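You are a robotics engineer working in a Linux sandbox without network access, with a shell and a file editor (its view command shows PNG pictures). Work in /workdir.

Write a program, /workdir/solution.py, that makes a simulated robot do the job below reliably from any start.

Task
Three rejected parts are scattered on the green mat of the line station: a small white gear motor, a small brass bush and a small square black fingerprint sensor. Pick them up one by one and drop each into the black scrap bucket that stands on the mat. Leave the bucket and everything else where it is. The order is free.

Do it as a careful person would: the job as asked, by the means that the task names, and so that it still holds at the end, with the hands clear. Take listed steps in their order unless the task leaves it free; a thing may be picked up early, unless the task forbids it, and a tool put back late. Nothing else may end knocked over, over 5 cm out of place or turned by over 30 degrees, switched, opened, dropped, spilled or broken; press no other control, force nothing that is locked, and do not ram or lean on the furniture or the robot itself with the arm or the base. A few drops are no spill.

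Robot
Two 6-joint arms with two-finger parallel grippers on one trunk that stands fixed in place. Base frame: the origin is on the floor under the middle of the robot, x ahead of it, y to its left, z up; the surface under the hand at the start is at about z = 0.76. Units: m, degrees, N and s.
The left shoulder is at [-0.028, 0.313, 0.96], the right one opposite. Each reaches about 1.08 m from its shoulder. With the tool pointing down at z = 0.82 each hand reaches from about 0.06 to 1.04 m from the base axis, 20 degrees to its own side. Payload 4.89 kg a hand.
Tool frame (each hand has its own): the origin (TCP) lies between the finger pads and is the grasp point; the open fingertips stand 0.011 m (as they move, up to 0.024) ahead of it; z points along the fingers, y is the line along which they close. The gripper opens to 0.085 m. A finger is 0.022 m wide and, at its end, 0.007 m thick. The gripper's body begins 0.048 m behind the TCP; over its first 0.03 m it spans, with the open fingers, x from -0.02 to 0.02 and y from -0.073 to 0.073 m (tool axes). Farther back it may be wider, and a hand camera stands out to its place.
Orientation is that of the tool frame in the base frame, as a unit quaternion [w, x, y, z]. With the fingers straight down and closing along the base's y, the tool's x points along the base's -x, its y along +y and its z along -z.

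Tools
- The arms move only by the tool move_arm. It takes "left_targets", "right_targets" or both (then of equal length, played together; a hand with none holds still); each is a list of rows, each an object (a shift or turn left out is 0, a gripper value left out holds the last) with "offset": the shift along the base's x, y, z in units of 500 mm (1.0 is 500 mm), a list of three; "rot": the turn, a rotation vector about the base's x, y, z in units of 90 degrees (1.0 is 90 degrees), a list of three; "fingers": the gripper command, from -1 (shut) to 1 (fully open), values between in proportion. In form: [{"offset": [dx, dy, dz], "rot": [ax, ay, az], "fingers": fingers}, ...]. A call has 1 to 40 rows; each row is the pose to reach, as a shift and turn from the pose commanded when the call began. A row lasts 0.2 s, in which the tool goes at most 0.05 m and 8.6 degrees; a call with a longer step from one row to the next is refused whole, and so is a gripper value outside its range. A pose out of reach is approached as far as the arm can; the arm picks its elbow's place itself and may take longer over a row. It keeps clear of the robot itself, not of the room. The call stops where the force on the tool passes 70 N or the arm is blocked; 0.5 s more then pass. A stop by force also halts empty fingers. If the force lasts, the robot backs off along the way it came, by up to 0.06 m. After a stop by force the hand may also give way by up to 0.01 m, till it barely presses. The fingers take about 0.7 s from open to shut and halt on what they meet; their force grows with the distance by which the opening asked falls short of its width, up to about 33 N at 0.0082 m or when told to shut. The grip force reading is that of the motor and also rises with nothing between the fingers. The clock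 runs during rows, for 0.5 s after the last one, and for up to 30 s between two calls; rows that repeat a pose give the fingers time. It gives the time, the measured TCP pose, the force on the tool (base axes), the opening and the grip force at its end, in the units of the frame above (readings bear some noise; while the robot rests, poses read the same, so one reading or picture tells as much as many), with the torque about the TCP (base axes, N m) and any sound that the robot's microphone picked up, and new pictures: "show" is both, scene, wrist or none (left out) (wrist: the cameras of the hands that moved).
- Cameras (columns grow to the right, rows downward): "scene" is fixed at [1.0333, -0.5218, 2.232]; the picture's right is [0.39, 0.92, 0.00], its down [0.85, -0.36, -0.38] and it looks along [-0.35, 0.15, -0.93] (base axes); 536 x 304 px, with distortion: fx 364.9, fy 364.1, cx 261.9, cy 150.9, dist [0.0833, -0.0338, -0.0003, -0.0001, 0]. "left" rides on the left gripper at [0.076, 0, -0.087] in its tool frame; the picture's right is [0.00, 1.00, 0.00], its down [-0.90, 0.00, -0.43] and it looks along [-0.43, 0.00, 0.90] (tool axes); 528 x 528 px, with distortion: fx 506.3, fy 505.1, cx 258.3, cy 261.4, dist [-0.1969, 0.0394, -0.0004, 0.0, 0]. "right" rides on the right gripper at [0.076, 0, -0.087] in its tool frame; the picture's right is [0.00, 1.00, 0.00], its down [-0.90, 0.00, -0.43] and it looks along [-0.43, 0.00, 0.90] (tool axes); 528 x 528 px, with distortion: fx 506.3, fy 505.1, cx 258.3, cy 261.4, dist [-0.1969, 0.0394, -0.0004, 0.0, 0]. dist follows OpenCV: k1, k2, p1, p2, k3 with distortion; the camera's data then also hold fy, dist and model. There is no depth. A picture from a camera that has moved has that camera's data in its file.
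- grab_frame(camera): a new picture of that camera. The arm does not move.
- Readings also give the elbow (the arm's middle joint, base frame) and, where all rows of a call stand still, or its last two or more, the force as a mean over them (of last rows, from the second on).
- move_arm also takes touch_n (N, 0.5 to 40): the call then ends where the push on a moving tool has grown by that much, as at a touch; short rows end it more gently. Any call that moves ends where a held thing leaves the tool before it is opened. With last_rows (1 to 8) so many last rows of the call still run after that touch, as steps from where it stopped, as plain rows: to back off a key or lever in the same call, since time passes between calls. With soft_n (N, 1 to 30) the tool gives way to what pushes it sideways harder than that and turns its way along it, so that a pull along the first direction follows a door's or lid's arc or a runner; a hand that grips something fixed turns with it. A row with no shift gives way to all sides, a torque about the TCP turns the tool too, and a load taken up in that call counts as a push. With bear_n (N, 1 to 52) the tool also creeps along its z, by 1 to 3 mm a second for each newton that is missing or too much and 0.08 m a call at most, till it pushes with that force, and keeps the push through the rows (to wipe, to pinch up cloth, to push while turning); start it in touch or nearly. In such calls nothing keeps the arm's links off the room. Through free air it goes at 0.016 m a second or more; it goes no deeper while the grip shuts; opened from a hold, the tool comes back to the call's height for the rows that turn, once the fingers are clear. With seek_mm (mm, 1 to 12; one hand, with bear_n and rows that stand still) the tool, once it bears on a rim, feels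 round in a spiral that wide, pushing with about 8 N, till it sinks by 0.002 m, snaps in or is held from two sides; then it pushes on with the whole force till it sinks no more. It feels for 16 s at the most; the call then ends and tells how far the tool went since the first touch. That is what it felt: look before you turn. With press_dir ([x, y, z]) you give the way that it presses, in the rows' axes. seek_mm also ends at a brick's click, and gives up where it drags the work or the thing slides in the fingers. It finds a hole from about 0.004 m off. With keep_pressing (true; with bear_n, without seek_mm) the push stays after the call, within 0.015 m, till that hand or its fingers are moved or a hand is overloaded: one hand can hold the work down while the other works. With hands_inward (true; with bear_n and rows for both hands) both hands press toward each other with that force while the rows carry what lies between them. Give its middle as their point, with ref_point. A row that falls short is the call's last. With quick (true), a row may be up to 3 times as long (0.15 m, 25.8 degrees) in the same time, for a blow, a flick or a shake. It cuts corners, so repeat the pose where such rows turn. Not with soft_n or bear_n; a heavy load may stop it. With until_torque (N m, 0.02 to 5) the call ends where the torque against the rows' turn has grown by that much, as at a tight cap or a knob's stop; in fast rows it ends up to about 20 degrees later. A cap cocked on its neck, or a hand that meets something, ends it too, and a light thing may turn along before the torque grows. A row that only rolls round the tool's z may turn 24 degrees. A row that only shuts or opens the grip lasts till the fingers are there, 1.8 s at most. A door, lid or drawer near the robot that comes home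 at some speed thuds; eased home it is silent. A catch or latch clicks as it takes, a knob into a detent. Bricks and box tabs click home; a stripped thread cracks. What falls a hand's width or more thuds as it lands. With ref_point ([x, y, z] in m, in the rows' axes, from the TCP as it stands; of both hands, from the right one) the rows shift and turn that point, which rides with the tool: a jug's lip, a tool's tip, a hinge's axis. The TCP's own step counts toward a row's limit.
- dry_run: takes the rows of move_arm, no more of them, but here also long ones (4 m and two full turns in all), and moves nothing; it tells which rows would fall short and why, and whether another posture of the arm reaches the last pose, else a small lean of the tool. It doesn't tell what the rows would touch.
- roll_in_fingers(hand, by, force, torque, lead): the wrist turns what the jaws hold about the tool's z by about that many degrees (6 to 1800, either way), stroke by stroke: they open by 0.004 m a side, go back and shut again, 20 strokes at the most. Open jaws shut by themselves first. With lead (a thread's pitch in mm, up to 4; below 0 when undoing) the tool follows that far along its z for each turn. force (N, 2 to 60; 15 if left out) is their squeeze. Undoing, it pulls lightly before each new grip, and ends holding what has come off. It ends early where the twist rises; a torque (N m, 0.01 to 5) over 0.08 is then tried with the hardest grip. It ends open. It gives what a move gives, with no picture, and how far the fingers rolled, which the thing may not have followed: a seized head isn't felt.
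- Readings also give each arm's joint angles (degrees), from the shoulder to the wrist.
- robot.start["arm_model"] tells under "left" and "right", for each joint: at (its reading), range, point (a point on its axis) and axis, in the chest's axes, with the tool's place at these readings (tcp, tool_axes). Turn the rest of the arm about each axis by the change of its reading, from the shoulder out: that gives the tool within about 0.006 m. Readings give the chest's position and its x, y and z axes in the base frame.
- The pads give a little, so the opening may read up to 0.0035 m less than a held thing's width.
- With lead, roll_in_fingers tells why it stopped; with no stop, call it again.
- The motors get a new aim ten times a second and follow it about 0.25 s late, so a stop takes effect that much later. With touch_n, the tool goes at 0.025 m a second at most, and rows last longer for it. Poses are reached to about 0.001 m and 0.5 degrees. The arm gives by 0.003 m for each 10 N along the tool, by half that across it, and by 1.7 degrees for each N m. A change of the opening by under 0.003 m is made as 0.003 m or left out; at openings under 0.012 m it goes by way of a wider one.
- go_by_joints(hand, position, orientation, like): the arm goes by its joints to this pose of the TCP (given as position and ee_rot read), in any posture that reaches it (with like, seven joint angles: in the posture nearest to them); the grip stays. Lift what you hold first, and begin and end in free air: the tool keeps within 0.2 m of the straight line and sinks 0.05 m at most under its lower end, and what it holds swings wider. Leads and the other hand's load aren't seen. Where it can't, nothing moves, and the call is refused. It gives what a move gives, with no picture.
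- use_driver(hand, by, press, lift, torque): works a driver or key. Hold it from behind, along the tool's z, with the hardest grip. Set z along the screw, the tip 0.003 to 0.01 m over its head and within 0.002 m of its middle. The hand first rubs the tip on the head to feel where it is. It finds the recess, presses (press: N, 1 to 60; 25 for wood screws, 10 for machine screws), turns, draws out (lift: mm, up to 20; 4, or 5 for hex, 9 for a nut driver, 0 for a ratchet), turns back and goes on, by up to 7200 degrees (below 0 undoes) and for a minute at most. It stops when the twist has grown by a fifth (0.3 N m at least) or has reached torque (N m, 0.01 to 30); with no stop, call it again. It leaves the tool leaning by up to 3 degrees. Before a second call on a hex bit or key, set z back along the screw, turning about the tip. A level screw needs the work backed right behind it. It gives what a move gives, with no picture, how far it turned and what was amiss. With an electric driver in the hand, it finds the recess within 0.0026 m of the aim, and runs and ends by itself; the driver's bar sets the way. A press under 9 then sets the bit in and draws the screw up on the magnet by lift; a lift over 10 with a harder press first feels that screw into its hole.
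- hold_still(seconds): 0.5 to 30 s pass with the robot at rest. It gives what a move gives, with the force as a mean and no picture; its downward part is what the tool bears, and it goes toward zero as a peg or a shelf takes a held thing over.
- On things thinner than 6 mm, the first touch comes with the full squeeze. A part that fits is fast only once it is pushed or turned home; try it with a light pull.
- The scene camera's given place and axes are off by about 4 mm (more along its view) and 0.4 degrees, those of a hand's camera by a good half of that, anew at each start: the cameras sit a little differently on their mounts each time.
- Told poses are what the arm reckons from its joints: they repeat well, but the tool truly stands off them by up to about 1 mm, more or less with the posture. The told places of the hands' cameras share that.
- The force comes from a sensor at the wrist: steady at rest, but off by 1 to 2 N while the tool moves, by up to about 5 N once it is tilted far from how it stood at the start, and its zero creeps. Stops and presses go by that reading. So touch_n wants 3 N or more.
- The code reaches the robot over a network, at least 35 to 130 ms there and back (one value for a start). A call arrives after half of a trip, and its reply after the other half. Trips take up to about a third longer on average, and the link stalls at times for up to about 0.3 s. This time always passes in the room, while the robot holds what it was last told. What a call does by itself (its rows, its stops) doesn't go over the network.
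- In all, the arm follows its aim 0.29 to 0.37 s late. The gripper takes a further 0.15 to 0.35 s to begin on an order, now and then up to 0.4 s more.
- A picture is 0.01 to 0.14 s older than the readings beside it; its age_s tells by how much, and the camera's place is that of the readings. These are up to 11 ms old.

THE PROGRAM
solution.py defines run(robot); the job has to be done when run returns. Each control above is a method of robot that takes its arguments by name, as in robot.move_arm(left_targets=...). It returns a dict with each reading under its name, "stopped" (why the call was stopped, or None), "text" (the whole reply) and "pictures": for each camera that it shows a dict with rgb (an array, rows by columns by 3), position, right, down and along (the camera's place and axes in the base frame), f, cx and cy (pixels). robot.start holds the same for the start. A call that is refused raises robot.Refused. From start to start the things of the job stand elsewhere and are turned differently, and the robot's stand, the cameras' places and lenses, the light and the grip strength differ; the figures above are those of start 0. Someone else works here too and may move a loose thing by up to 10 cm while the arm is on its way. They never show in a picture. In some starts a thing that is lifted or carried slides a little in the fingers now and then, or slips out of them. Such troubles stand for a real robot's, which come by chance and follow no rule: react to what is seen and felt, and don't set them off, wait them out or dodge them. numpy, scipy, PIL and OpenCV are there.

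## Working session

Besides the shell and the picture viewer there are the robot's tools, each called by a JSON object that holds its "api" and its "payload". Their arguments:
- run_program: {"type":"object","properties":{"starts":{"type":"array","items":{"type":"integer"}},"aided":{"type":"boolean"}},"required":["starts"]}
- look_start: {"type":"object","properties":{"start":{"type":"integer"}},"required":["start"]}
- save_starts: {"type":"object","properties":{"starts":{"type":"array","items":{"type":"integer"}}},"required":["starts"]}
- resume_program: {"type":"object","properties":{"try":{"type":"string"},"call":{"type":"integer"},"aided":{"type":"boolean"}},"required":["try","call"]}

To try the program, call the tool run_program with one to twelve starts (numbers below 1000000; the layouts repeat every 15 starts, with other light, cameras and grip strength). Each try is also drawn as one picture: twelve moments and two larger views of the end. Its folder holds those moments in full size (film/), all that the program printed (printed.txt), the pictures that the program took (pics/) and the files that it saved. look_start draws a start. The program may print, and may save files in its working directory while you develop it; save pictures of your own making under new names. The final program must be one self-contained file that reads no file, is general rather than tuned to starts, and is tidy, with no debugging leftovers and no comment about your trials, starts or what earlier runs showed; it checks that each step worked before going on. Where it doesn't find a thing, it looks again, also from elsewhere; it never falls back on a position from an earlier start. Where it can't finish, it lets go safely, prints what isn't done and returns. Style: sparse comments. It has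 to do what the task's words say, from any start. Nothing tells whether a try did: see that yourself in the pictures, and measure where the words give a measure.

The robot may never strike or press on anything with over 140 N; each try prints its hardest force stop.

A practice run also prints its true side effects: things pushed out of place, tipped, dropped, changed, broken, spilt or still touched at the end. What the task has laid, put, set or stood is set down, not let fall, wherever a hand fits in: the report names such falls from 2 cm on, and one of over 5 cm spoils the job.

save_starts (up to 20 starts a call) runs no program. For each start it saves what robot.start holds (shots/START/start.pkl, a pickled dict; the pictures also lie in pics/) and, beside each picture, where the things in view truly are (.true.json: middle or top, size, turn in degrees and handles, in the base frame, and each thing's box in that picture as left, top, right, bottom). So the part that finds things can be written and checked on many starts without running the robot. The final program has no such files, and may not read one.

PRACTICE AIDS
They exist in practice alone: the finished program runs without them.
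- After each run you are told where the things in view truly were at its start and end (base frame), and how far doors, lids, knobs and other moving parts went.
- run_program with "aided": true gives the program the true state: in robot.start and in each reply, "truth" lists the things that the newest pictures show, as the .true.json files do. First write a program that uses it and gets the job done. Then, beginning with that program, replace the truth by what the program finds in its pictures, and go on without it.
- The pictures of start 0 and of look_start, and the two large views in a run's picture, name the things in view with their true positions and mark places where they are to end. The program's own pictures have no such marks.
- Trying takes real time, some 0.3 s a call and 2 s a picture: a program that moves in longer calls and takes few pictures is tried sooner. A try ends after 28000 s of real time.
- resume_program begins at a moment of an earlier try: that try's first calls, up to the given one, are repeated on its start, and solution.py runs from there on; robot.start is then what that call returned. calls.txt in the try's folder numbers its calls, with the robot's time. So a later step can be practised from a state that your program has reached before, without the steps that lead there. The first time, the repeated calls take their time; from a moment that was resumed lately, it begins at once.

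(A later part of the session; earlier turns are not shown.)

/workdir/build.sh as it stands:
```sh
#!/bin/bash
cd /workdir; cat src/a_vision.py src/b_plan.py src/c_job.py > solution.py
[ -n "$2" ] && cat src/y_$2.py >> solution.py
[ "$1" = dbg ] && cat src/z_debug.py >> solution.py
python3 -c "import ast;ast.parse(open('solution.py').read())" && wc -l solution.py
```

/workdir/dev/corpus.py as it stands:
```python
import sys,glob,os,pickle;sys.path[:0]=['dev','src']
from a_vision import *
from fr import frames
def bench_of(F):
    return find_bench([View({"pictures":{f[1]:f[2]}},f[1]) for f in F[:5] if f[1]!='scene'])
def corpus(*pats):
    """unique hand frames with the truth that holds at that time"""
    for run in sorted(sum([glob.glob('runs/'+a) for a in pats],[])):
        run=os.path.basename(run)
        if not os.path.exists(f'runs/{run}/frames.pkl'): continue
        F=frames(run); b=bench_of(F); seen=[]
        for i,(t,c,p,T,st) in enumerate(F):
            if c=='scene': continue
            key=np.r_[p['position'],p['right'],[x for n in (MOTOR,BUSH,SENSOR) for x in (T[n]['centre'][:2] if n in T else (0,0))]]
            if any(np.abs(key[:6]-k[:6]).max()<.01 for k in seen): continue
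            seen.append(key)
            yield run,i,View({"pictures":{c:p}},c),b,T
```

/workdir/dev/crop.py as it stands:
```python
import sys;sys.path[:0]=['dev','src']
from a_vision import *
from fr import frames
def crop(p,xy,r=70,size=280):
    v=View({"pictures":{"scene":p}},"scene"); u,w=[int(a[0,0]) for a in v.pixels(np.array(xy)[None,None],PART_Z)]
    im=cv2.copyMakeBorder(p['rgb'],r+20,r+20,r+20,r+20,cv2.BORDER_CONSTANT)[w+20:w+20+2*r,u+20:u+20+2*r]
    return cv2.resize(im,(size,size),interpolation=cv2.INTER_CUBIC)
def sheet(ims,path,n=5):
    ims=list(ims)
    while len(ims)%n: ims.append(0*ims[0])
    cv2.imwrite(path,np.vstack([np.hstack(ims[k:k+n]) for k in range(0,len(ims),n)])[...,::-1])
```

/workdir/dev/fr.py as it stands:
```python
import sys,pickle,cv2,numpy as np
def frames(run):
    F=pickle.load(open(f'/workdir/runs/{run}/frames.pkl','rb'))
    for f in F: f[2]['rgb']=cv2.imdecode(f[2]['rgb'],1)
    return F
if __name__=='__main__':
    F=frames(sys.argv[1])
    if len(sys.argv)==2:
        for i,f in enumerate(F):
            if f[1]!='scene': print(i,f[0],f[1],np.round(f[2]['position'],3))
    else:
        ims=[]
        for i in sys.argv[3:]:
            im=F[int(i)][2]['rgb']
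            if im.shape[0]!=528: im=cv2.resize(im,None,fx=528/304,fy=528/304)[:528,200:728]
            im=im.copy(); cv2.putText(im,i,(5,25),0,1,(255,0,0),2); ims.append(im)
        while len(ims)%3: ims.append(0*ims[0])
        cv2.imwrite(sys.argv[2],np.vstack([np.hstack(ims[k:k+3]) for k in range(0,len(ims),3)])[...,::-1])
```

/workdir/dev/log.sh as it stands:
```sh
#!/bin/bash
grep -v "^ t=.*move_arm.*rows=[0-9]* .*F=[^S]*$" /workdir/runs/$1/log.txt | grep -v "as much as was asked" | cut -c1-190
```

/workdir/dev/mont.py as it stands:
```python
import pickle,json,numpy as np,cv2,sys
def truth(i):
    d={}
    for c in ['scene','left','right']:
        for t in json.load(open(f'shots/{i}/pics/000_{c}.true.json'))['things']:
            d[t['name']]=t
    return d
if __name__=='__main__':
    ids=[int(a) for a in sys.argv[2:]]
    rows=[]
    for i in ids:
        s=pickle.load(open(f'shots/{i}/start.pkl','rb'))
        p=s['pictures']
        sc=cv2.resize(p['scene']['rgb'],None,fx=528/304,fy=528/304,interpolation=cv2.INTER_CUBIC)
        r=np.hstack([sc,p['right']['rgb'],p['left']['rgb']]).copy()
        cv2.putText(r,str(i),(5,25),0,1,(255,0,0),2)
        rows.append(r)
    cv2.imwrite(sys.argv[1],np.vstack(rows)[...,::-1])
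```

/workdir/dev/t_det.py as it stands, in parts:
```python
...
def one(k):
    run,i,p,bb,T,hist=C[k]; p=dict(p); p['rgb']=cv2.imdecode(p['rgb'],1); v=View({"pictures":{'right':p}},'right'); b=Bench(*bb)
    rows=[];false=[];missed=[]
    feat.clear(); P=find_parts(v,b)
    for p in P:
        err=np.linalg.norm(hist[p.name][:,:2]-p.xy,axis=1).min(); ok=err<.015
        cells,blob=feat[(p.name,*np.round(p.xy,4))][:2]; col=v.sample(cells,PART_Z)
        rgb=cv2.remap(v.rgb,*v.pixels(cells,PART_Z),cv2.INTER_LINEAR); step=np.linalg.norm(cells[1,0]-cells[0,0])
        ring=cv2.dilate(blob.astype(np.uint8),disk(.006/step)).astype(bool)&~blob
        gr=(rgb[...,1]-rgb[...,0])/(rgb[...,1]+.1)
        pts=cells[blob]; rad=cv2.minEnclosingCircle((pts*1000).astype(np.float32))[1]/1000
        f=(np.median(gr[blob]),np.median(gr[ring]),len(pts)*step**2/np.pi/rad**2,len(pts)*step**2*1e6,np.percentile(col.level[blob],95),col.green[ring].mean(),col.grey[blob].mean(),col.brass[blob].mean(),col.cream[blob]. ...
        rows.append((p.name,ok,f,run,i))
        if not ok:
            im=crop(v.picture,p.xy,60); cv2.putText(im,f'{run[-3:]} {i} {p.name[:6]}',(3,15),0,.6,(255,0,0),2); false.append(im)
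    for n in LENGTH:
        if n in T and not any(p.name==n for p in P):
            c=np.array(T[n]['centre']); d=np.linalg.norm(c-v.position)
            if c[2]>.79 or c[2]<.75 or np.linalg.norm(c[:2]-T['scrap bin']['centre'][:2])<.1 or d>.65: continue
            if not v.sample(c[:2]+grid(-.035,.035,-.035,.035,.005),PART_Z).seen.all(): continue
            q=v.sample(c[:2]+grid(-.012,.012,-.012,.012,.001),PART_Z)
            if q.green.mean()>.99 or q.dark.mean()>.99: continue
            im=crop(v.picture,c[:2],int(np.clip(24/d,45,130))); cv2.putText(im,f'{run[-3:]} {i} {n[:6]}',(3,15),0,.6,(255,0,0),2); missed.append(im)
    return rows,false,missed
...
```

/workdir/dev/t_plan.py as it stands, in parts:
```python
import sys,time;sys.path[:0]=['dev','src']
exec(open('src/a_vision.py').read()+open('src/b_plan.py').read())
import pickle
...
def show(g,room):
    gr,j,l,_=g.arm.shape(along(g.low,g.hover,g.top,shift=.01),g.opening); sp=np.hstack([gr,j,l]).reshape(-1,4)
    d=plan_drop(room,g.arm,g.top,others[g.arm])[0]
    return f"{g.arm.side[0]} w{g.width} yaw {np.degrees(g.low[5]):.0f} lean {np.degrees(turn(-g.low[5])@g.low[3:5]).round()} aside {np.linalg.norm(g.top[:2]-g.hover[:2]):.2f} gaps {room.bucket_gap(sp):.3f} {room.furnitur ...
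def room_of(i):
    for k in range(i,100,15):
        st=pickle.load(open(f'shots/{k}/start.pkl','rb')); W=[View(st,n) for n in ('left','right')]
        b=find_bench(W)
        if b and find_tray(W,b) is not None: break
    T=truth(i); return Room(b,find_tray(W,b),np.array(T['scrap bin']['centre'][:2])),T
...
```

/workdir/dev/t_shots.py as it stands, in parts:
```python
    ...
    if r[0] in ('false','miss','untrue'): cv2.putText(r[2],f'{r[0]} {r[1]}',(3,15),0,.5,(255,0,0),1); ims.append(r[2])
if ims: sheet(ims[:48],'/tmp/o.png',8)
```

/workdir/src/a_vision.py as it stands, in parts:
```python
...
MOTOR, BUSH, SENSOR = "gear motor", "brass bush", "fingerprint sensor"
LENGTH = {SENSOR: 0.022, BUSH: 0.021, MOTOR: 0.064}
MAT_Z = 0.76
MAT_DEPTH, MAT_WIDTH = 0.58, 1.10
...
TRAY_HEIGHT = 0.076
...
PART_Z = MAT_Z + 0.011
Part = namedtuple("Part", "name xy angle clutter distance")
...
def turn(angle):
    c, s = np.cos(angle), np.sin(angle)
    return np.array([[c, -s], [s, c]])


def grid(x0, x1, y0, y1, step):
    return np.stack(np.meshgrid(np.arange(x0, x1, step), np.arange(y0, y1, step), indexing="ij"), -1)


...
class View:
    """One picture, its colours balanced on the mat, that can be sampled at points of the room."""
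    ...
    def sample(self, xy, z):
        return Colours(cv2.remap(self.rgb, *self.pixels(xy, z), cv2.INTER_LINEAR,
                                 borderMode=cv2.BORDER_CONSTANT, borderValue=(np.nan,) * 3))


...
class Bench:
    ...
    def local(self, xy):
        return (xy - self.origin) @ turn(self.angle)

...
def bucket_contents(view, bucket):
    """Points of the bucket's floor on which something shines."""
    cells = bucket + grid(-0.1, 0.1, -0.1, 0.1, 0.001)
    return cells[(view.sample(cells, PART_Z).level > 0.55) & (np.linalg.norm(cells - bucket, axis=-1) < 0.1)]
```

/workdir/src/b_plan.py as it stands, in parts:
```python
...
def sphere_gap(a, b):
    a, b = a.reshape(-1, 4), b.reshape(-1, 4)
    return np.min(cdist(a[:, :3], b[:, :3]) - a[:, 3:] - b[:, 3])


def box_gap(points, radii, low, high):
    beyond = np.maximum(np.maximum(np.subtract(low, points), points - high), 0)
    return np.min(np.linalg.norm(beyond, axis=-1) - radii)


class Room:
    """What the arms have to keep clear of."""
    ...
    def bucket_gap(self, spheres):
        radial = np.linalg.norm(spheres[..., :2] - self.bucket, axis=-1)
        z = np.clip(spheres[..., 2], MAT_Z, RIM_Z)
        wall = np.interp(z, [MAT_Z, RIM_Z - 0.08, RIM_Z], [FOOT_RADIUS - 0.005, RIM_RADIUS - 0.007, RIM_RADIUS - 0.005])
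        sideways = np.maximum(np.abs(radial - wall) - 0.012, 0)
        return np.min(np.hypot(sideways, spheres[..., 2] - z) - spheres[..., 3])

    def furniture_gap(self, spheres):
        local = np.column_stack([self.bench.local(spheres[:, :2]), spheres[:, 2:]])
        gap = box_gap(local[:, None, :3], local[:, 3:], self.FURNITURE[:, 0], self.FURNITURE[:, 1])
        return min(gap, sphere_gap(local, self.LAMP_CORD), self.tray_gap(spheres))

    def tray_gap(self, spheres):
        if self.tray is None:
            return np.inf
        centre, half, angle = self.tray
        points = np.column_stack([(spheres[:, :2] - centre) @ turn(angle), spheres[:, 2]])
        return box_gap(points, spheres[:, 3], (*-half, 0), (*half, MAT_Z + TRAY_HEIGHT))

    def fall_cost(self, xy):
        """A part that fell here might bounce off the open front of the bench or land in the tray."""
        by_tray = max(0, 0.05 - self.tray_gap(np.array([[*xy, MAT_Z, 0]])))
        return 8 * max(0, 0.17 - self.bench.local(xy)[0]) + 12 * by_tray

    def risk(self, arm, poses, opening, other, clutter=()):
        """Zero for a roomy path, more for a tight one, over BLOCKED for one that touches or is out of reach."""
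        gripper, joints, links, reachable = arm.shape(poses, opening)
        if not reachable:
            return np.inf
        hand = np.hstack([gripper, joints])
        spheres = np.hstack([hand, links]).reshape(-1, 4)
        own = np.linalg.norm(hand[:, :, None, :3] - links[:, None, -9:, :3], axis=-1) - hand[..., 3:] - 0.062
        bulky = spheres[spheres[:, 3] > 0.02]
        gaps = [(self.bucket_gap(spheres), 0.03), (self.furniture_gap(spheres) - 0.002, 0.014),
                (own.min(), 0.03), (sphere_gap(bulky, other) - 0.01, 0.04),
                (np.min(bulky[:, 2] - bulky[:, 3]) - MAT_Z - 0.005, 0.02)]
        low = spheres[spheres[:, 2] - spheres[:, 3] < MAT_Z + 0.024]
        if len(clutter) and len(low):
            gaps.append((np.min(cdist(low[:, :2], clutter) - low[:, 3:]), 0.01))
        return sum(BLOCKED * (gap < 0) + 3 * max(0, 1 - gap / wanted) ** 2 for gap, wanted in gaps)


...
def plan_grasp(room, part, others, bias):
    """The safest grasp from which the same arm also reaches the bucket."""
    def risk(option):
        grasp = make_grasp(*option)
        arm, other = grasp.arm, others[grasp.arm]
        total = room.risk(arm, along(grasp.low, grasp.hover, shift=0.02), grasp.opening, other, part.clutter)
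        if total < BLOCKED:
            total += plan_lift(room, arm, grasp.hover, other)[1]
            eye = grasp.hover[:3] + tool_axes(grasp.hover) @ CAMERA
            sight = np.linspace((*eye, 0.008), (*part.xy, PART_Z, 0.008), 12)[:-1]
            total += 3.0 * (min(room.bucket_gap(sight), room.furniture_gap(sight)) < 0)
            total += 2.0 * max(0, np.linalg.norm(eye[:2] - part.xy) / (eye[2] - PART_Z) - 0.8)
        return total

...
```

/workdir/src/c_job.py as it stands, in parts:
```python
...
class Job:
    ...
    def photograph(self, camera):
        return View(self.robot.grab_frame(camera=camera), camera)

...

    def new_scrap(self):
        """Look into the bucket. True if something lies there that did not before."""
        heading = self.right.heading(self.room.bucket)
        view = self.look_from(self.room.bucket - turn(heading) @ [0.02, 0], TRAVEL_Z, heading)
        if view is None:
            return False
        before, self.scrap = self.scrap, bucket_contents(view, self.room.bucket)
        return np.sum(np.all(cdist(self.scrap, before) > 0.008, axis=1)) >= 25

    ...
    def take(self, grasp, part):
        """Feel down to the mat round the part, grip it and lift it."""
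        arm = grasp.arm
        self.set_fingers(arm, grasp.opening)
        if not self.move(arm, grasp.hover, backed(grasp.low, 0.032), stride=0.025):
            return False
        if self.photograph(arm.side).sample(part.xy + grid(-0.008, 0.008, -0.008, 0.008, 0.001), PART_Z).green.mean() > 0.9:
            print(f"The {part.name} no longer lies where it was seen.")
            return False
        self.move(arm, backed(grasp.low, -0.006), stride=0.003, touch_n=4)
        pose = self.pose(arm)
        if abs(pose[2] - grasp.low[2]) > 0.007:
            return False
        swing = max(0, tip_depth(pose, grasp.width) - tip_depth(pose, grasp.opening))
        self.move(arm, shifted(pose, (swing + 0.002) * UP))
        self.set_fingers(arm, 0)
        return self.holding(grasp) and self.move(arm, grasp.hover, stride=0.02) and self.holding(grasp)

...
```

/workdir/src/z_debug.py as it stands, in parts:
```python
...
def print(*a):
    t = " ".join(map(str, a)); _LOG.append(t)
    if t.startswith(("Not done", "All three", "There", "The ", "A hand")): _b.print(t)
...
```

```bash
cd /workdir && python3 - <<'E'
s=open('src/b_plan.py').read()
def rep(a,b):
    global s
    assert a in s, a
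    s=s.replace(a,b)
rep('''def box_gap(points, radii, low, high):
    beyond = np.maximum(np.maximum(np.subtract(low, points), points - high), 0)
    return np.min(np.linalg.norm(beyond, axis=-1) - radii)


''','')
rep('''        gap = box_gap(local[:, None, :3], local[:, 3:], self.FURNITURE[:, 0], self.FURNITURE[:, 1])
        return min(gap, sphere_gap(local, self.LAMP_CORD), self.tray_gap(spheres))

    def tray_gap(self, spheres):
        if self.tray is None:
            return np.inf
        centre, half, angle = self.tray
        points = np.column_stack([(spheres[:, :2] - centre) @ turn(angle), spheres[:, 2]])
        return box_gap(points, spheres[:, 3], (*-half, 0), (*half, MAT_Z + TRAY_HEIGHT))

    def fall_cost(self, xy):
        """A part that fell here might bounce off the open front of the bench or land in the tray."""
        by_tray = max(0, 0.05 - self.tray_gap(np.array([[*xy, MAT_Z, 0]])))
        return 8 * max(0, 0.17 - self.bench.local(xy)[0]) + 12 * by_tray
''','''        points = local[:, None, :3]
        beyond = points - np.clip(points, self.FURNITURE[:, 0], self.FURNITURE[:, 1])
        return min(np.min(np.linalg.norm(beyond, axis=-1) - local[:, 3:]), sphere_gap(local, self.LAMP_CORD))

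    def from_tray(self, xy):
        """The distance from the tray's wall, negative inside."""
        if self.tray is None:
            return np.inf
        centre, half, angle = self.tray
        beyond = np.abs((xy - centre) @ turn(angle)) - half
        return np.linalg.norm(np.maximum(beyond, 0), axis=-1) + np.minimum(beyond.max(-1), 0)

    def tray_gap(self, spheres):
        above = np.maximum(spheres[:, 2] - MAT_Z - TRAY_HEIGHT, 0)
        return np.min(np.hypot(self.from_tray(spheres[:, :2]), above) - spheres[:, 3])

    def fall_cost(self, xy):
        """A part that fell here might bounce off the open front of the bench or land in the tray."""
        return 8 * max(0, 0.17 - self.bench.local(xy)[0]) + 12 * np.clip(0.06 - self.from_tray(xy), 0, 0.06)
''')
rep('''        gaps = [(self.bucket_gap(spheres), 0.03), (self.furniture_gap(spheres) - 0.002, 0.014),
                (own.min(), 0.03), (sphere_gap(bulky, other) - 0.01, 0.04),
''','''        gaps = [(self.bucket_gap(spheres), 0.03), (self.furniture_gap(spheres), 0.018), (self.tray_gap(spheres), 0.028),
                (own.min(), 0.03), (sphere_gap(bulky, other) - 0.01, 0.04),
''')
rep("min(room.bucket_gap(sight), room.furniture_gap(sight)) < 0","min(room.bucket_gap(sight), room.furniture_gap(sight), room.tray_gap(sight)) < 0")
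open('src/b_plan.py','w').write(s)
s=open('dev/t_plan.py').read()
rep("{room.furniture_gap(sp):.3f}","{room.furniture_gap(sp):.3f} {room.tray_gap(sp):.3f}")
open('dev/t_plan.py','w').write(s)
E
cat > dev/t_touch.py <<'E'
import sys;sys.path[:0]=['dev']
from t_plan import *
from multiprocessing import Pool
from collections import Counter
def one(i):
    room,T=room_of(i); rng=np.random.default_rng(i); out=[]
    for n in (MOTOR,BUSH,SENSOR):
        got=Counter()
        for _ in range(4000):
            xy=np.array(T[n]['centre'][:2])+turn(rng.uniform(0,7))@[rng.uniform(.03,.14),0]; ang=rng.uniform(0,7)
            pts=xy+(np.array([[.032,.016],[.032,-.016],[0,.016],[0,-.016],[-.032,.01],[-.032,-.01]])@turn(ang).T if n==MOTOR else .011*np.array([[np.cos(a),np.sin(a)] for a in np.arange(0,6.3,.3)]))
            u,v=room.bench.local(pts).T
            g=dict(wall=min((MAT_DEPTH-u).min(),(-v).min(),(v+MAT_WIDTH).min()),tray=np.abs(room.from_tray(pts)).min() if len(set(room.from_tray(pts)>0))==1 else -1,bucket=np.linalg.norm(pts-room.bucket,axis=1).min()-.1)
            k=min(g,key=g.get)
            if room.from_tray(xy)<0 and g[k]>0: k='in tray'
            elif not 0<g[k]<.004: continue
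            if u.min()<0 or got[k]>=2: continue
            got[k]+=1; t0=time.time(); p=plan_grasp(room,Part(n,xy,ang,(),0),others,lambda a,p:0)
            out.append((k,p is not None,f"{i} {n[:5]} {k} {room.bench.local(xy).round(3)} ang {np.degrees(ang)%180:.0f} {p and show(p,room)} {time.time()-t0:.1f}s"))
    return out
with Pool(2) as pool: R=sum(pool.map(one,range(15),1),[])
for r in sorted(R):
    if not r[1] or '-v' in sys.argv: print(r[2])
print(Counter(r[:2] for r in R))
E
OMP_NUM_THREADS=1 python3 dev/t_plan.py | grep -v tray | cut -c1-110; time OMP_NUM_THREADS=1 python3 dev/t_touch.py
```

```text
0 gear  d 0.433 r w0.032 yaw 83 lean [0. 0.] aside 0.00 gaps 0.140 0.022 0.043 drop 0.98 0 0.1s
0 brass d 0.315 r w0.021 yaw -15 lean [0. 0.] aside 0.00 gaps 0.122 0.169 0.288 drop 0.98 0 0.1s
0 finge d 0.291 r w0.021 yaw -30 lean [0. 0.] aside 0.00 gaps 0.094 0.090 0.442 drop 0.98 0 0.1s
1 gear  d 0.280 l w0.064 yaw -88 lean [0. 0.] aside 0.00 gaps 0.085 0.020 0.106 drop 1.01 15 0.2s
1 brass d 0.219 r w0.021 yaw -15 lean [-0. -8.] aside 0.17 gaps 0.031 0.110 0.311 drop 0.98 0 1.4s
1 finge d 0.213 r w0.021 yaw -60 lean [0. 8.] aside 0.11 gaps 0.040 0.172 0.387 drop 0.98 0 1.1s
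2 gear  d 0.314 r w0.032 yaw -27 lean [  0. -16.] aside 0.17 gaps 0.043 0.047 0.283 drop 0.98 0 0.2s
2 brass d 0.233 r w0.021 yaw 15 lean [ -0. -16.] aside 0.17 gaps 0.041 0.161 0.305 drop 0.98 0 0.6s
2 finge d 0.359 r w0.021 yaw -60 lean [0. 0.] aside 0.05 gaps 0.083 0.169 0.508 drop 0.98 0 0.2s
3 gear  d 0.208 r w0.032 yaw -67 lean [0. 0.] aside 0.00 gaps 0.024 0.169 0.157 drop 0.98 0 0.1s
3 brass d 0.302 r w0.021 yaw -15 lean [0. 0.] aside 0.17 gaps 0.039 0.169 0.341 drop 0.98 0 0.4s
3 finge d 0.342 r w0.021 yaw -60 lean [0. 0.] aside 0.05 gaps 0.141 0.169 0.514 drop 0.98 0 0.3s
4 gear  d 0.348 r w0.032 yaw -61 lean [0. 0.] aside 0.00 gaps 0.128 0.118 0.147 drop 0.98 0 0.1s
4 brass d 0.238 r w0.021 yaw -0 lean [  0. -24.] aside 0.00 gaps 0.029 0.187 0.023 drop 0.98 0 0.5s
4 finge d 0.362 r w0.021 yaw -60 lean [0. 0.] aside 0.05 gaps 0.157 0.169 0.446 drop 0.98 0 0.3s
5 gear  d 0.274 l w0.032 yaw -128 lean [13. -0.] aside 0.11 gaps 0.035 0.097 0.031 drop 1.04 30 1.1s
5 brass d 0.246 r w0.021 yaw 15 lean [ 0. -8.] aside 0.11 gaps 0.031 0.149 0.222 drop 0.98 0 0.4s
5 finge d 0.292 r w0.021 yaw -45 lean [0. 0.] aside 0.05 gaps 0.087 0.169 0.511 drop 0.98 0 0.2s
6 gear  d 0.377 r w0.032 yaw 87 lean [0. 0.] aside 0.11 gaps 0.101 0.035 0.223 drop 0.98 0 0.1s
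6 brass d 0.312 r w0.021 yaw 15 lean [0. 0.] aside 0.11 gaps 0.101 0.121 0.240 drop 0.98 0 0.3s
6 finge d 0.550 r w0.021 yaw -75 lean [0. 0.] aside 0.17 gaps 0.218 0.156 0.486 drop 0.98 0 0.5s
7 gear  d 0.486 r w0.032 yaw 66 lean [0. 0.] aside 0.05 gaps 0.151 0.026 0.197 drop 0.98 0 0.1s
7 brass d 0.345 r w0.021 yaw 15 lean [0. 0.] aside 0.00 gaps 0.056 0.115 0.135 drop 0.98 0 0.1s
7 finge d 0.321 r w0.021 yaw -60 lean [0. 0.] aside 0.17 gaps 0.075 0.169 0.510 drop 0.98 0 0.4s
8 gear  d 0.305 r w0.032 yaw -39 lean [-0. 16.] aside 0.00 gaps 0.018 0.042 0.241 drop 0.98 0 0.1s
8 brass d 0.371 r w0.021 yaw 15 lean [0. 0.] aside 0.05 gaps 0.026 0.102 0.179 drop 0.98 0 0.2s
8 finge d 0.324 r w0.021 yaw -45 lean [0. 0.] aside 0.00 gaps 0.034 0.134 0.504 drop 0.98 0 0.1s
9 gear  d 0.225 r w0.032 yaw 11 lean [0. 0.] aside 0.00 gaps 0.034 0.169 0.191 drop 0.98 0 0.1s
9 brass d 0.346 r w0.021 yaw 15 lean [0. 0.] aside 0.00 gaps 0.042 0.125 0.094 drop 0.98 0 0.1s
9 finge d 0.514 r w0.021 yaw -75 lean [0. 0.] aside 0.17 gaps 0.253 0.076 0.557 drop 0.98 0 0.5s
10 gear  d 0.224 r w0.032 yaw -48 lean [-0. -8.] aside 0.00 gaps 0.044 0.172 0.190 drop 0.98 0 0.1s
10 brass d 0.172 r w0.021 yaw -30 lean [  0. -16.] aside 0.00 gaps 0.021 0.153 0.101 drop 0.98 0 0.3s
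10 finge d 0.421 r w0.021 yaw -60 lean [0. 0.] aside 0.05 gaps 0.213 0.169 0.511 drop 0.98 0 0.3s
11 gear  d 0.366 r w0.032 yaw 67 lean [0. 0.] aside 0.00 gaps 0.070 0.019 0.118 drop 0.98 0 0.1s
11 brass d 0.362 r w0.021 yaw 30 lean [0. 0.] aside 0.11 gaps 0.115 0.103 0.240 drop 0.98 0 0.4s
11 finge d 0.393 r w0.021 yaw -45 lean [0. 0.] aside 0.00 gaps 0.182 0.119 0.534 drop 0.98 0 0.2s
12 gear  d 0.323 r w0.064 yaw -4 lean [ -0. -16.] aside 0.00 gaps 0.033 0.123 0.021 drop 0.98 0 0.2s
12 brass d 0.284 r w0.021 yaw 0 lean [0. 0.] aside 0.05 gaps 0.086 0.169 0.281 drop 0.98 0 0.3s
12 finge d 0.338 r w0.021 yaw -60 lean [0. 0.] aside 0.05 gaps 0.136 0.169 0.505 drop 0.98 0 0.2s
13 gear  d 0.247 l w0.032 yaw -75 lean [0. 0.] aside 0.11 gaps 0.029 0.034 0.232 drop 1.01 15 0.2s
13 brass d 0.277 l w0.021 yaw -75 lean [0. 0.] aside 0.00 gaps 0.092 0.014 0.018 drop 1.01 15 0.5s
13 finge d 0.224 r w0.021 yaw -30 lean [ 0. 16.] aside 0.00 gaps 0.031 0.112 0.264 drop 0.98 0 0.2s
14 gear  d 0.293 r w0.032 yaw 99 lean [0. 0.] aside 0.11 gaps 0.033 0.127 0.215 drop 0.98 0 0.2s
14 brass d 0.396 r w0.021 yaw 90 lean [0. 0.] aside 0.05 gaps 0.055 0.020 0.149 drop 0.98 0 0.2s
14 finge d 0.171 r w0.021 yaw 75 lean [  0. -16.] aside 0.11 gaps 0.020 0.181 0.422 drop 0.98 0 1.5s
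1 finge bucket [ 0.093 -0.406] ang 65 None 5.1s
14 finge bucket [ 0.108 -0.424] ang 111 None 4.4s
5 gear  in tray [ 0.403 -0.14 ] ang 26 None 1.4s
5 gear  tray [ 0.514 -0.198] ang 37 None 1.1s
5 gear  wall [ 0.562 -0.24 ] ang 102 None 1.1s
5 gear  wall [ 0.563 -0.213] ang 89 None 1.1s
7 gear  wall [ 0.136 -0.019] ang 165 None 0.9s
Counter({('bucket', True): 24, ('wall', True): 20, ('tray', True): 11, ('in tray', True): 7, ('wall', False): 3, ('bucket', False): 2, ('in tray', False): 1, ('tray', False): 1})
real	1m28.748s
user	2m32.692s
sys	0m0.241s
```

```bash
cd /workdir && cat > /tmp/scrap.py <<'E'
import sys,re;sys.path[:0]=['dev']
from corpus import *
from crop import sheet
ims=[]
for run in sorted(glob.glob('runs/009_*')+glob.glob('runs/01[05]_*')):
    L=open(run+'/log.txt').read().split('\n'); F=frames(os.path.basename(run)); last=None
    for l in L:
        m=re.match(r'look\(\) -> #(\d+) bucket \[\s*(\S+)\s+(\S+?)\s*\]',l)
        if m: last=m
        if l.startswith('new_scrap'):
            i=int(last[1]); b=np.array([float(last[2]),float(last[3])]); v=View({"pictures":{F[i][1]:F[i][2]}},F[i][1]); T=F[i+2][3]
            cells=b+grid(-.1,.1,-.1,.1,.001); lv=v.sample(cells,PART_Z).level; inside=np.linalg.norm(cells-b,axis=-1)<.1
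            far=inside.copy(); s=''
            for n in LENGTH:
                c=np.array(T[n]['centre'][:2]) if n in T else np.array([9,9])
                if np.linalg.norm(c-b)<.11:
                    m2=np.linalg.norm(cells-c,axis=-1)<LENGTH[n]/2+.012; far&=~m2; s+=f' {n[:5]} '+'/'.join(str((lv[m2&inside]>t).sum()) for t in (.55,.42,.35))
            print(run[9:],i,l[15:],'floor %.2f max %.2f'%(np.nanmedian(lv[far]),np.nanmax(lv[far])),s)
            im=cv2.cvtColor(np.nan_to_num(lv*300).clip(0,255).astype(np.uint8),cv2.COLOR_GRAY2RGB); cv2.putText(im,f'{run[-3:]} {i}',(3,15),0,.5,(255,0,0),1); ims.append(im[:200,:200])
sheet(ims,'/tmp/o.png',8)
E
python3 /tmp/scrap.py
```

```text
start13 16 True 104 floor 0.21 max 0.31  finge 110/162/191
start13 29 True 478 floor 0.19 max 0.31  finge 111/162/188 brass 368/397/415
start13 42 True 1626 floor 0.19 max 0.31  finge 131/183/216 brass 377/419/449 gear  1180/1327/1395
start14 16 True 112 floor 0.17 max 0.30  finge 104/152/189
start14 29 True 431 floor 0.16 max 0.28  finge 98/147/177 brass 333/368/389
start14 49 True 568 floor 0.14 max 0.27  finge 91/140/168 brass 334/372/396 gear  356/495/585
start5 16 True 142 floor 0.14 max 0.25  finge 135/181/199
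start5 29 True 465 floor 0.14 max 0.25  finge 136/179/204 brass 325/353/372
start5 42 True 1509 floor 0.14 max 0.24  finge 217/234/259 brass 329/364/377 gear  1178/1299/1370
start8 26 True 409 floor 0.18 max 0.34  finge 403/428/440
start8 39 True 743 floor 0.18 max 0.32  finge 405/429/444 brass 332/374/403
start8 52 True 2450 floor 0.17 max 0.31  finge 409/428/444 brass 325/365/392 gear  1802/1900/1950
start100 79 False 0 floor 0.07 max 0.17  finge 0/19/59
start100 134 True 755 floor 0.08 max 0.17  finge 0/4/26 gear  763/948/1061
start101 133 False 0 floor 0.08 max 0.49 
start102 82 True 75 floor 0.11 max 0.26  finge 75/124/161
start102 95 True 337 floor 0.10 max 0.25  finge 86/131/179 brass 253/318/354
start103 88 True 382 floor 0.18 max 0.28  finge 381/396/405
start103 101 True 643 floor 0.18 max 0.28  finge 378/392/398 brass 264/298/317
start103 114 True 2235 floor 0.16 max 0.28  finge 382/395/403 brass 264/295/322 gear  1794/1913/1996
start104 88 True 388 floor 0.15 max 0.27  finge 391/408/420
start104 185 True 1464 floor 0.16 max 0.27  finge 339/363/381 gear  1144/1261/1308
start105 82 False 0 floor 0.06 max 0.16  finge 0/9/57
start105 109 True 210 floor 0.06 max 0.16  finge 0/20/67 brass 209/270/294
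start105 122 True 988 floor 0.06 max 0.16  finge 0/0/0 brass 204/262/295 gear  849/1031/1214
start106 108 True 379 floor 0.19 max 0.27  finge 379/404/420
start106 131 True 546 floor 0.19 max 0.28  finge 377/405/419 brass 169/187/200
start106 144 True 2220 floor 0.18 max 0.28  finge 379/405/420 brass 143/165/176 gear  1701/1794/1850
start107 88 True 388 floor 0.22 max 0.34  finge 385/463/480
start107 152 True 1349 floor 0.21 max 0.34  finge 197/254/318 gear  1218/1381/1477
start108 81 True 105 floor 0.14 max 0.30  finge 105/156/179
start108 94 True 203 floor 0.15 max 0.29  finge 128/159/183 brass 84/121/138
start111 57 True 89 floor 0.15 max 0.28  finge 89/125/166
start111 83 True 226 floor 0.13 max 0.28  finge 116/139/172 brass 110/150/171
start116 42 False 16 floor 0.10 max 0.27  finge 16/51/65
start116 76 True 68 floor 0.11 max 0.27  finge 29/66/86 brass 36/199/253
start117 48 True 120 floor 0.10 max 0.30  finge 121/135/142
start117 64 True 102 floor 0.10 max 0.29  finge 97/109/123 brass 5/35/67
```

View /tmp/o.png

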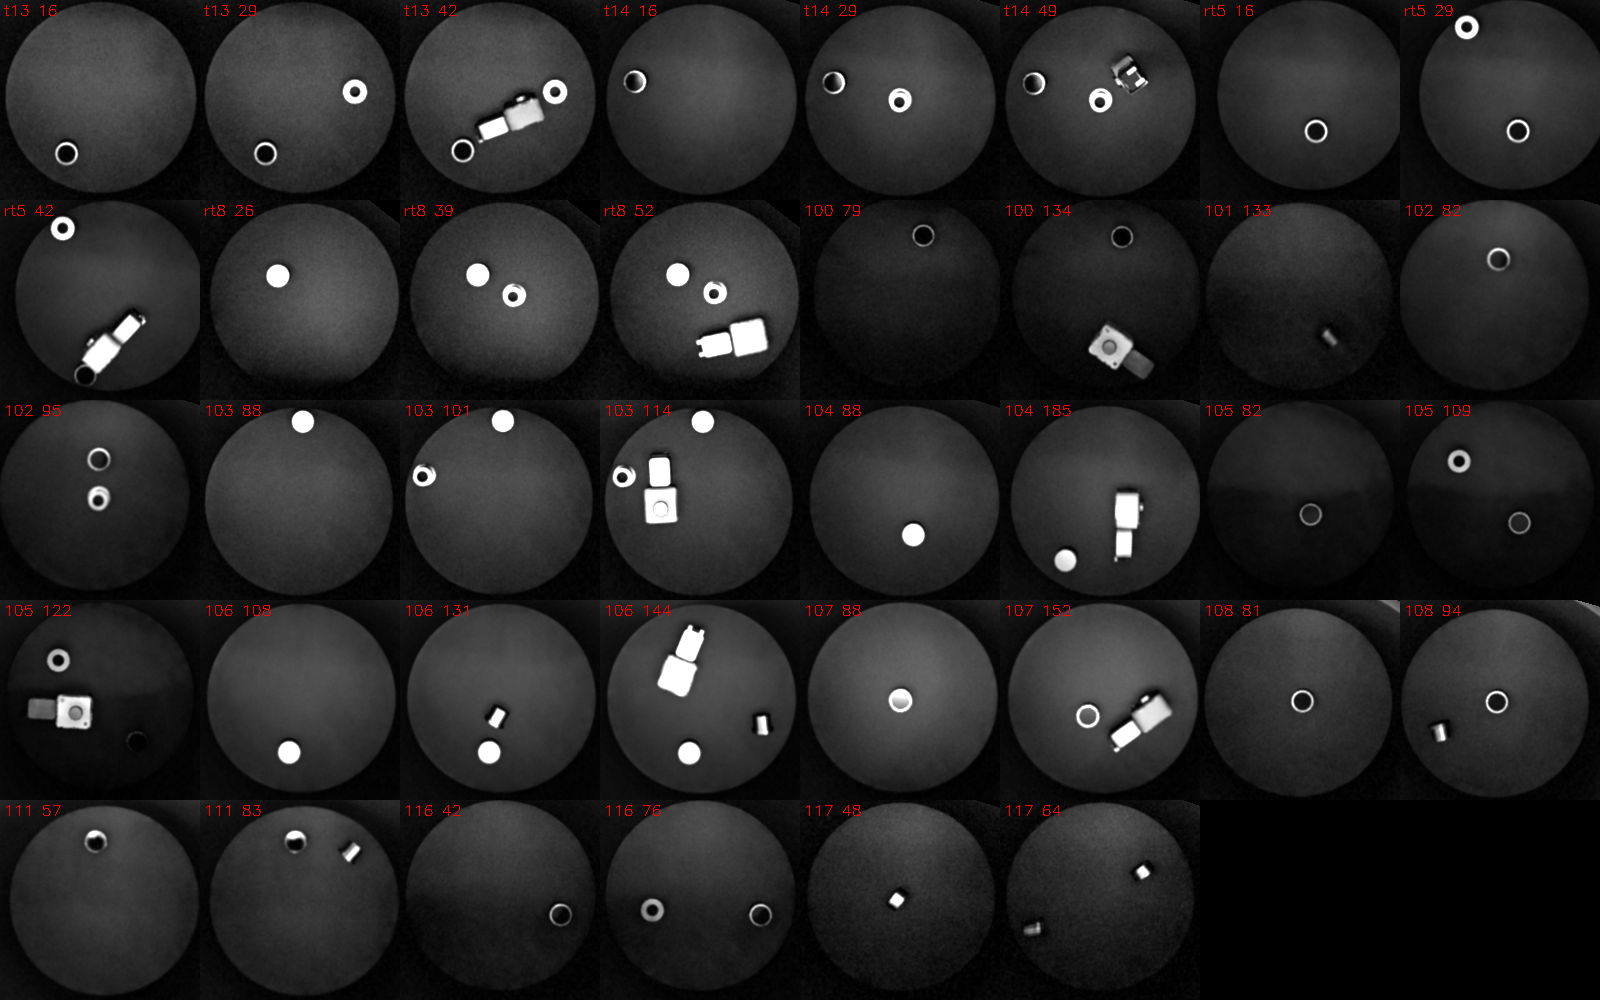

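```bash
cd /workdir && python3 - <<'E'
def rep(a,b):
    global s
    assert a in s, a
    s=s.replace(a,b)
s=open('src/a_vision.py').read()
rep('''    return cells[(view.sample(cells, PART_Z).level > 0.55) & (np.linalg.norm(cells - bucket, axis=-1) < 0.1)]
''','''    level = np.nan_to_num(view.sample(cells, PART_Z).level)
    inside = np.linalg.norm(cells - bucket, axis=-1) < 0.1
    return cells[inside & (level > 2 * np.median(level[inside]) + 0.1)]
''')
open('src/a_vision.py','w').write(s)
s=open('src/c_job.py').read()
rep('''        if self.photograph(arm.side).sample(part.xy + grid(-0.008, 0.008, -0.008, 0.008, 0.001), PART_Z).green.mean() > 0.9:
''','''        spot = part.xy + grid(-0.014, 0.014, -0.014, 0.014, 0.001)
        if self.photograph(arm.side).sample(spot, PART_Z).green.mean() > 0.96:
''')
open('src/c_job.py','w').write(s)
E
./build.sh dbg
```

```text
953 solution.py
```

{"api": "run_program", "payload": {"starts": [120,121,122,123,124,125,126,127,128,129,130,131], "aided": true}}

```text
start 120: the program ran to its end; ended at 149 s after 98 calls; force stops 0; side effects: none; picture: runs/016_start120/film.png
truly, at the start (base frame, m): gear motor middle [0.573, -0.024, 0.771], turned 173.0 degrees; scrap bin middle [0.786, -0.401, 0.895], turned 80.0 degrees; brass bush middle [0.471, -0.403, 0.768], turned -132.0 degrees; fingerprint sensor middle [0.605, -0.629, 0.766], turned -73.0 degrees
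truly, at the end (base frame, m): gear motor middle [0.857, -0.38, 0.796], turned -39.0 degrees; scrap bin middle [0.786, -0.401, 0.895], turned 80.0 degrees; brass bush middle [0.771, -0.455, 0.775], turned 165.0 degrees
The brass bush no longer lies where it was seen.
All three parts are in the scrap bucket.
fetch failed: 1 other stops: 0

start 121: the program ran to its end; ended at 159 s after 104 calls; force stops 0; side effects: none; picture: runs/016_start121/film.png
truly, at the start (base frame, m): gear motor middle [0.499, 0.0, 0.771], turned 92.0 degrees; scrap bin middle [0.494, -0.28, 0.895], turned -85.0 degrees; brass bush middle [0.332, -0.132, 0.768], turned -121.0 degrees; fingerprint sensor middle [0.391, -0.466, 0.766], turned -141.0 degrees
truly, at the end (base frame, m): scrap bin middle [0.494, -0.28, 0.895], turned -85.0 degrees; brass bush middle [0.534, -0.269, 0.772], turned -117.0 degrees; fingerprint sensor middle [0.551, -0.325, 0.77], turned 99.0 degrees
The gear motor no longer lies where it was seen.
All three parts are in the scrap bucket.
fetch failed: 1 other stops: 0

start 122: the program ran to its end; ended at 156 s after 105 calls; force stops 0; side effects: none; picture: runs/016_start122/film.png
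truly, at the start (base frame, m): gear motor middle [0.369, -0.081, 0.771], turned -117.0 degrees; scrap bin middle [0.467, -0.379, 0.895], turned -8.0 degrees; brass bush middle [0.354, -0.175, 0.768], turned 114.0 degrees; fingerprint sensor middle [0.443, -0.737, 0.766], turned 147.0 degrees
truly, at the end (base frame, m): gear motor middle [0.418, -0.395, 0.779], turned 46.0 degrees; scrap bin middle [0.467, -0.38, 0.895], turned -8.0 degrees; fingerprint sensor middle [0.429, -0.434, 0.77], turned 0.0 degrees
The gear motor no longer lies where it was seen.
All three parts are in the scrap bucket.
fetch failed: 1 other stops: 0

start 123: the program ran to its end; ended at 130 s after 85 calls; force stops 0; side effects: none; picture: runs/016_start123/film.png
truly, at the start (base frame, m): gear motor middle [0.524, -0.278, 0.771], turned -157.0 degrees; scrap bin middle [0.622, -0.462, 0.895], turned -94.0 degrees; brass bush middle [0.35, -0.33, 0.768], turned -19.0 degrees; fingerprint sensor middle [0.424, -0.741, 0.766], turned 119.0 degrees
truly, at the end (base frame, m): gear motor middle [0.673, -0.48, 0.775], turned 179.0 degrees; scrap bin middle [0.622, -0.462, 0.895], turned -94.0 degrees; brass bush middle [0.645, -0.493, 0.772], turned -39.0 degrees; fingerprint sensor middle [0.628, -0.467, 0.77], turned 126.0 degrees
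All three parts are in the scrap bucket.
fetch failed: 0 other stops: 0

start 124: the program ran to its end; ended at 131 s after 85 calls; force stops 0; side effects: none; picture: runs/016_start124/film.png
truly, at the start (base frame, m): gear motor middle [0.436, -0.212, 0.771], turned -151.0 degrees; scrap bin middle [0.642, -0.493, 0.895], turned -176.0 degrees; brass bush middle [0.642, -0.255, 0.768], turned 142.0 degrees; fingerprint sensor middle [0.367, -0.728, 0.766], turned 63.0 degrees
truly, at the end (base frame, m): gear motor middle [0.64, -0.522, 0.78], turned -59.0 degrees; scrap bin middle [0.642, -0.493, 0.895], turned -176.0 degrees; brass bush middle [0.711, -0.502, 0.775], turned 8.0 degrees; fingerprint sensor middle [0.588, -0.525, 0.77], turned -152.0 degrees
All three parts are in the scrap bucket.
fetch failed: 0 other stops: 0

start 125: the program ran to its end; ended at 138 s after 87 calls; force stops 0; side effects: none; picture: runs/016_start125/film.png
truly, at the start (base frame, m): gear motor middle [0.768, -0.216, 0.771], turned -38.0 degrees; scrap bin middle [0.549, -0.38, 0.895], turned 97.0 degrees; brass bush middle [0.429, -0.165, 0.768], turned 116.0 degrees; fingerprint sensor middle [0.434, -0.648, 0.766], turned 88.0 degrees
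truly, at the end (base frame, m): gear motor middle [0.617, -0.36, 0.775], turned 20.0 degrees; scrap bin middle [0.549, -0.38, 0.895], turned 97.0 degrees; brass bush middle [0.563, -0.362, 0.775], turned 139.0 degrees; fingerprint sensor middle [0.581, -0.376, 0.77], turned 71.0 degrees
All three parts are in the scrap bucket.
fetch failed: 0 other stops: 0

start 126: the program ran to its end; ended at 187 s after 127 calls; force stops 0; side effects: none; picture: runs/016_start126/film.png
truly, at the start (base frame, m): gear motor middle [0.389, -0.1, 0.771], turned 177.0 degrees; scrap bin middle [0.613, -0.403, 0.895], turned 96.0 degrees; brass bush middle [0.384, -0.191, 0.768], turned -15.0 degrees; fingerprint sensor middle [0.353, -0.888, 0.766], turned -127.0 degrees
truly, at the end (base frame, m): gear motor middle [0.648, -0.39, 0.775], turned -76.0 degrees; scrap bin middle [0.613, -0.403, 0.895], turned 96.0 degrees; brass bush middle [0.601, -0.373, 0.772], turned -20.0 degrees; fingerprint sensor middle [0.595, -0.395, 0.77], turned -157.0 degrees
The brass bush slipped out of the fingers.
All three parts are in the scrap bucket.
fetch failed: 2 other stops: 2

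start 127: the program ran to its end; ended at 148 s after 102 calls; force stops 0; side effects: none; picture: runs/016_start127/film.png
truly, at the start (base frame, m): gear motor middle [0.427, -0.01, 0.771], turned -24.0 degrees; scrap bin middle [0.627, -0.453, 0.895], turned 106.0 degrees; brass bush middle [0.495, -0.134, 0.768], turned 39.0 degrees; fingerprint sensor middle [0.35, -0.616, 0.766], turned -80.0 degrees
truly, at the end (base frame, m): gear motor middle [0.586, -0.484, 0.775], turned 112.0 degrees; scrap bin middle [0.626, -0.453, 0.895], turned 106.0 degrees; brass bush middle [0.636, -0.46, 0.772], turned 72.0 degrees; fingerprint sensor middle [0.698, -0.446, 0.77], turned -83.0 degrees
The fingerprint sensor no longer lies where it was seen.
All three parts are in the scrap bucket.
fetch failed: 1 other stops: 0

start 128: the program ran to its end; ended at 158 s after 104 calls; force stops 0; side effects: none; picture: runs/016_start128/film.png
truly, at the start (base frame, m): gear motor middle [0.723, -0.47, 0.771], turned -129.0 degrees; scrap bin middle [0.425, -0.535, 0.895], turned -86.0 degrees; brass bush middle [0.454, -0.165, 0.768], turned 9.0 degrees; fingerprint sensor middle [0.594, -0.811, 0.766], turned -113.0 degrees
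truly, at the end (base frame, m): gear motor middle [0.444, -0.574, 0.775], turned -10.0 degrees; scrap bin middle [0.425, -0.535, 0.895], turned -86.0 degrees; brass bush middle [0.386, -0.517, 0.772], turned 26.0 degrees; fingerprint sensor middle [0.354, -0.557, 0.776], turned -7.0 degrees
The fingerprint sensor no longer lies where it was seen.
All three parts are in the scrap bucket.
fetch failed: 1 other stops: 0

start 129: the program ran to its end; ended at 161 s after 105 calls; force stops 0; side effects: none; picture: runs/016_start129/film.png
truly, at the start (base frame, m): gear motor middle [0.562, -0.279, 0.771], turned -79.0 degrees; scrap bin middle [0.671, -0.476, 0.895], turned 70.0 degrees; brass bush middle [0.591, -0.139, 0.768], turned -126.0 degrees; fingerprint sensor middle [0.405, -0.916, 0.766], turned -120.0 degrees
truly, at the end (base frame, m): gear motor middle [0.681, -0.469, 0.775], turned 8.0 degrees; scrap bin middle [0.671, -0.475, 0.895], turned 70.0 degrees; brass bush middle [0.747, -0.443, 0.775], turned -172.0 degrees; fingerprint sensor middle [0.647, -0.552, 0.77], turned 149.0 degrees
The brass bush slipped out of the fingers.
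All three parts are in the scrap bucket.
fetch failed: 1 other stops: 1

start 130: the program ran to its end; ended at 150 s after 102 calls; force stops 0; side effects: none; picture: runs/016_start130/film.png
truly, at the start (base frame, m): gear motor middle [0.565, -0.352, 0.771], turned 42.0 degrees; scrap bin middle [0.755, -0.471, 0.895], turned -172.0 degrees; brass bush middle [0.715, -0.304, 0.768], turned -178.0 degrees; fingerprint sensor middle [0.419, -0.725, 0.766], turned -121.0 degrees
truly, at the end (base frame, m): scrap bin middle [0.756, -0.471, 0.895], turned -172.0 degrees
All three parts are in the scrap bucket.
fetch failed: 1 other stops: 1

start 131: the program ran to its end; ended at 131 s after 85 calls; force stops 0; side effects: none; picture: runs/016_start131/film.png
truly, at the start (base frame, m): gear motor middle [0.546, -0.019, 0.771], turned 157.0 degrees; scrap bin middle [0.725, -0.338, 0.895], turned -82.0 degrees; brass bush middle [0.441, -0.114, 0.768], turned -48.0 degrees; fingerprint sensor middle [0.639, -0.721, 0.766], turned 38.0 degrees
truly, at the end (base frame, m): gear motor middle [0.748, -0.39, 0.775], turned 43.0 degrees; scrap bin middle [0.725, -0.338, 0.895], turned -82.0 degrees; fingerprint sensor middle [0.717, -0.356, 0.77], turned 73.0 degrees
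All three parts are in the scrap bucket.
fetch failed: 0 other stops: 0
```

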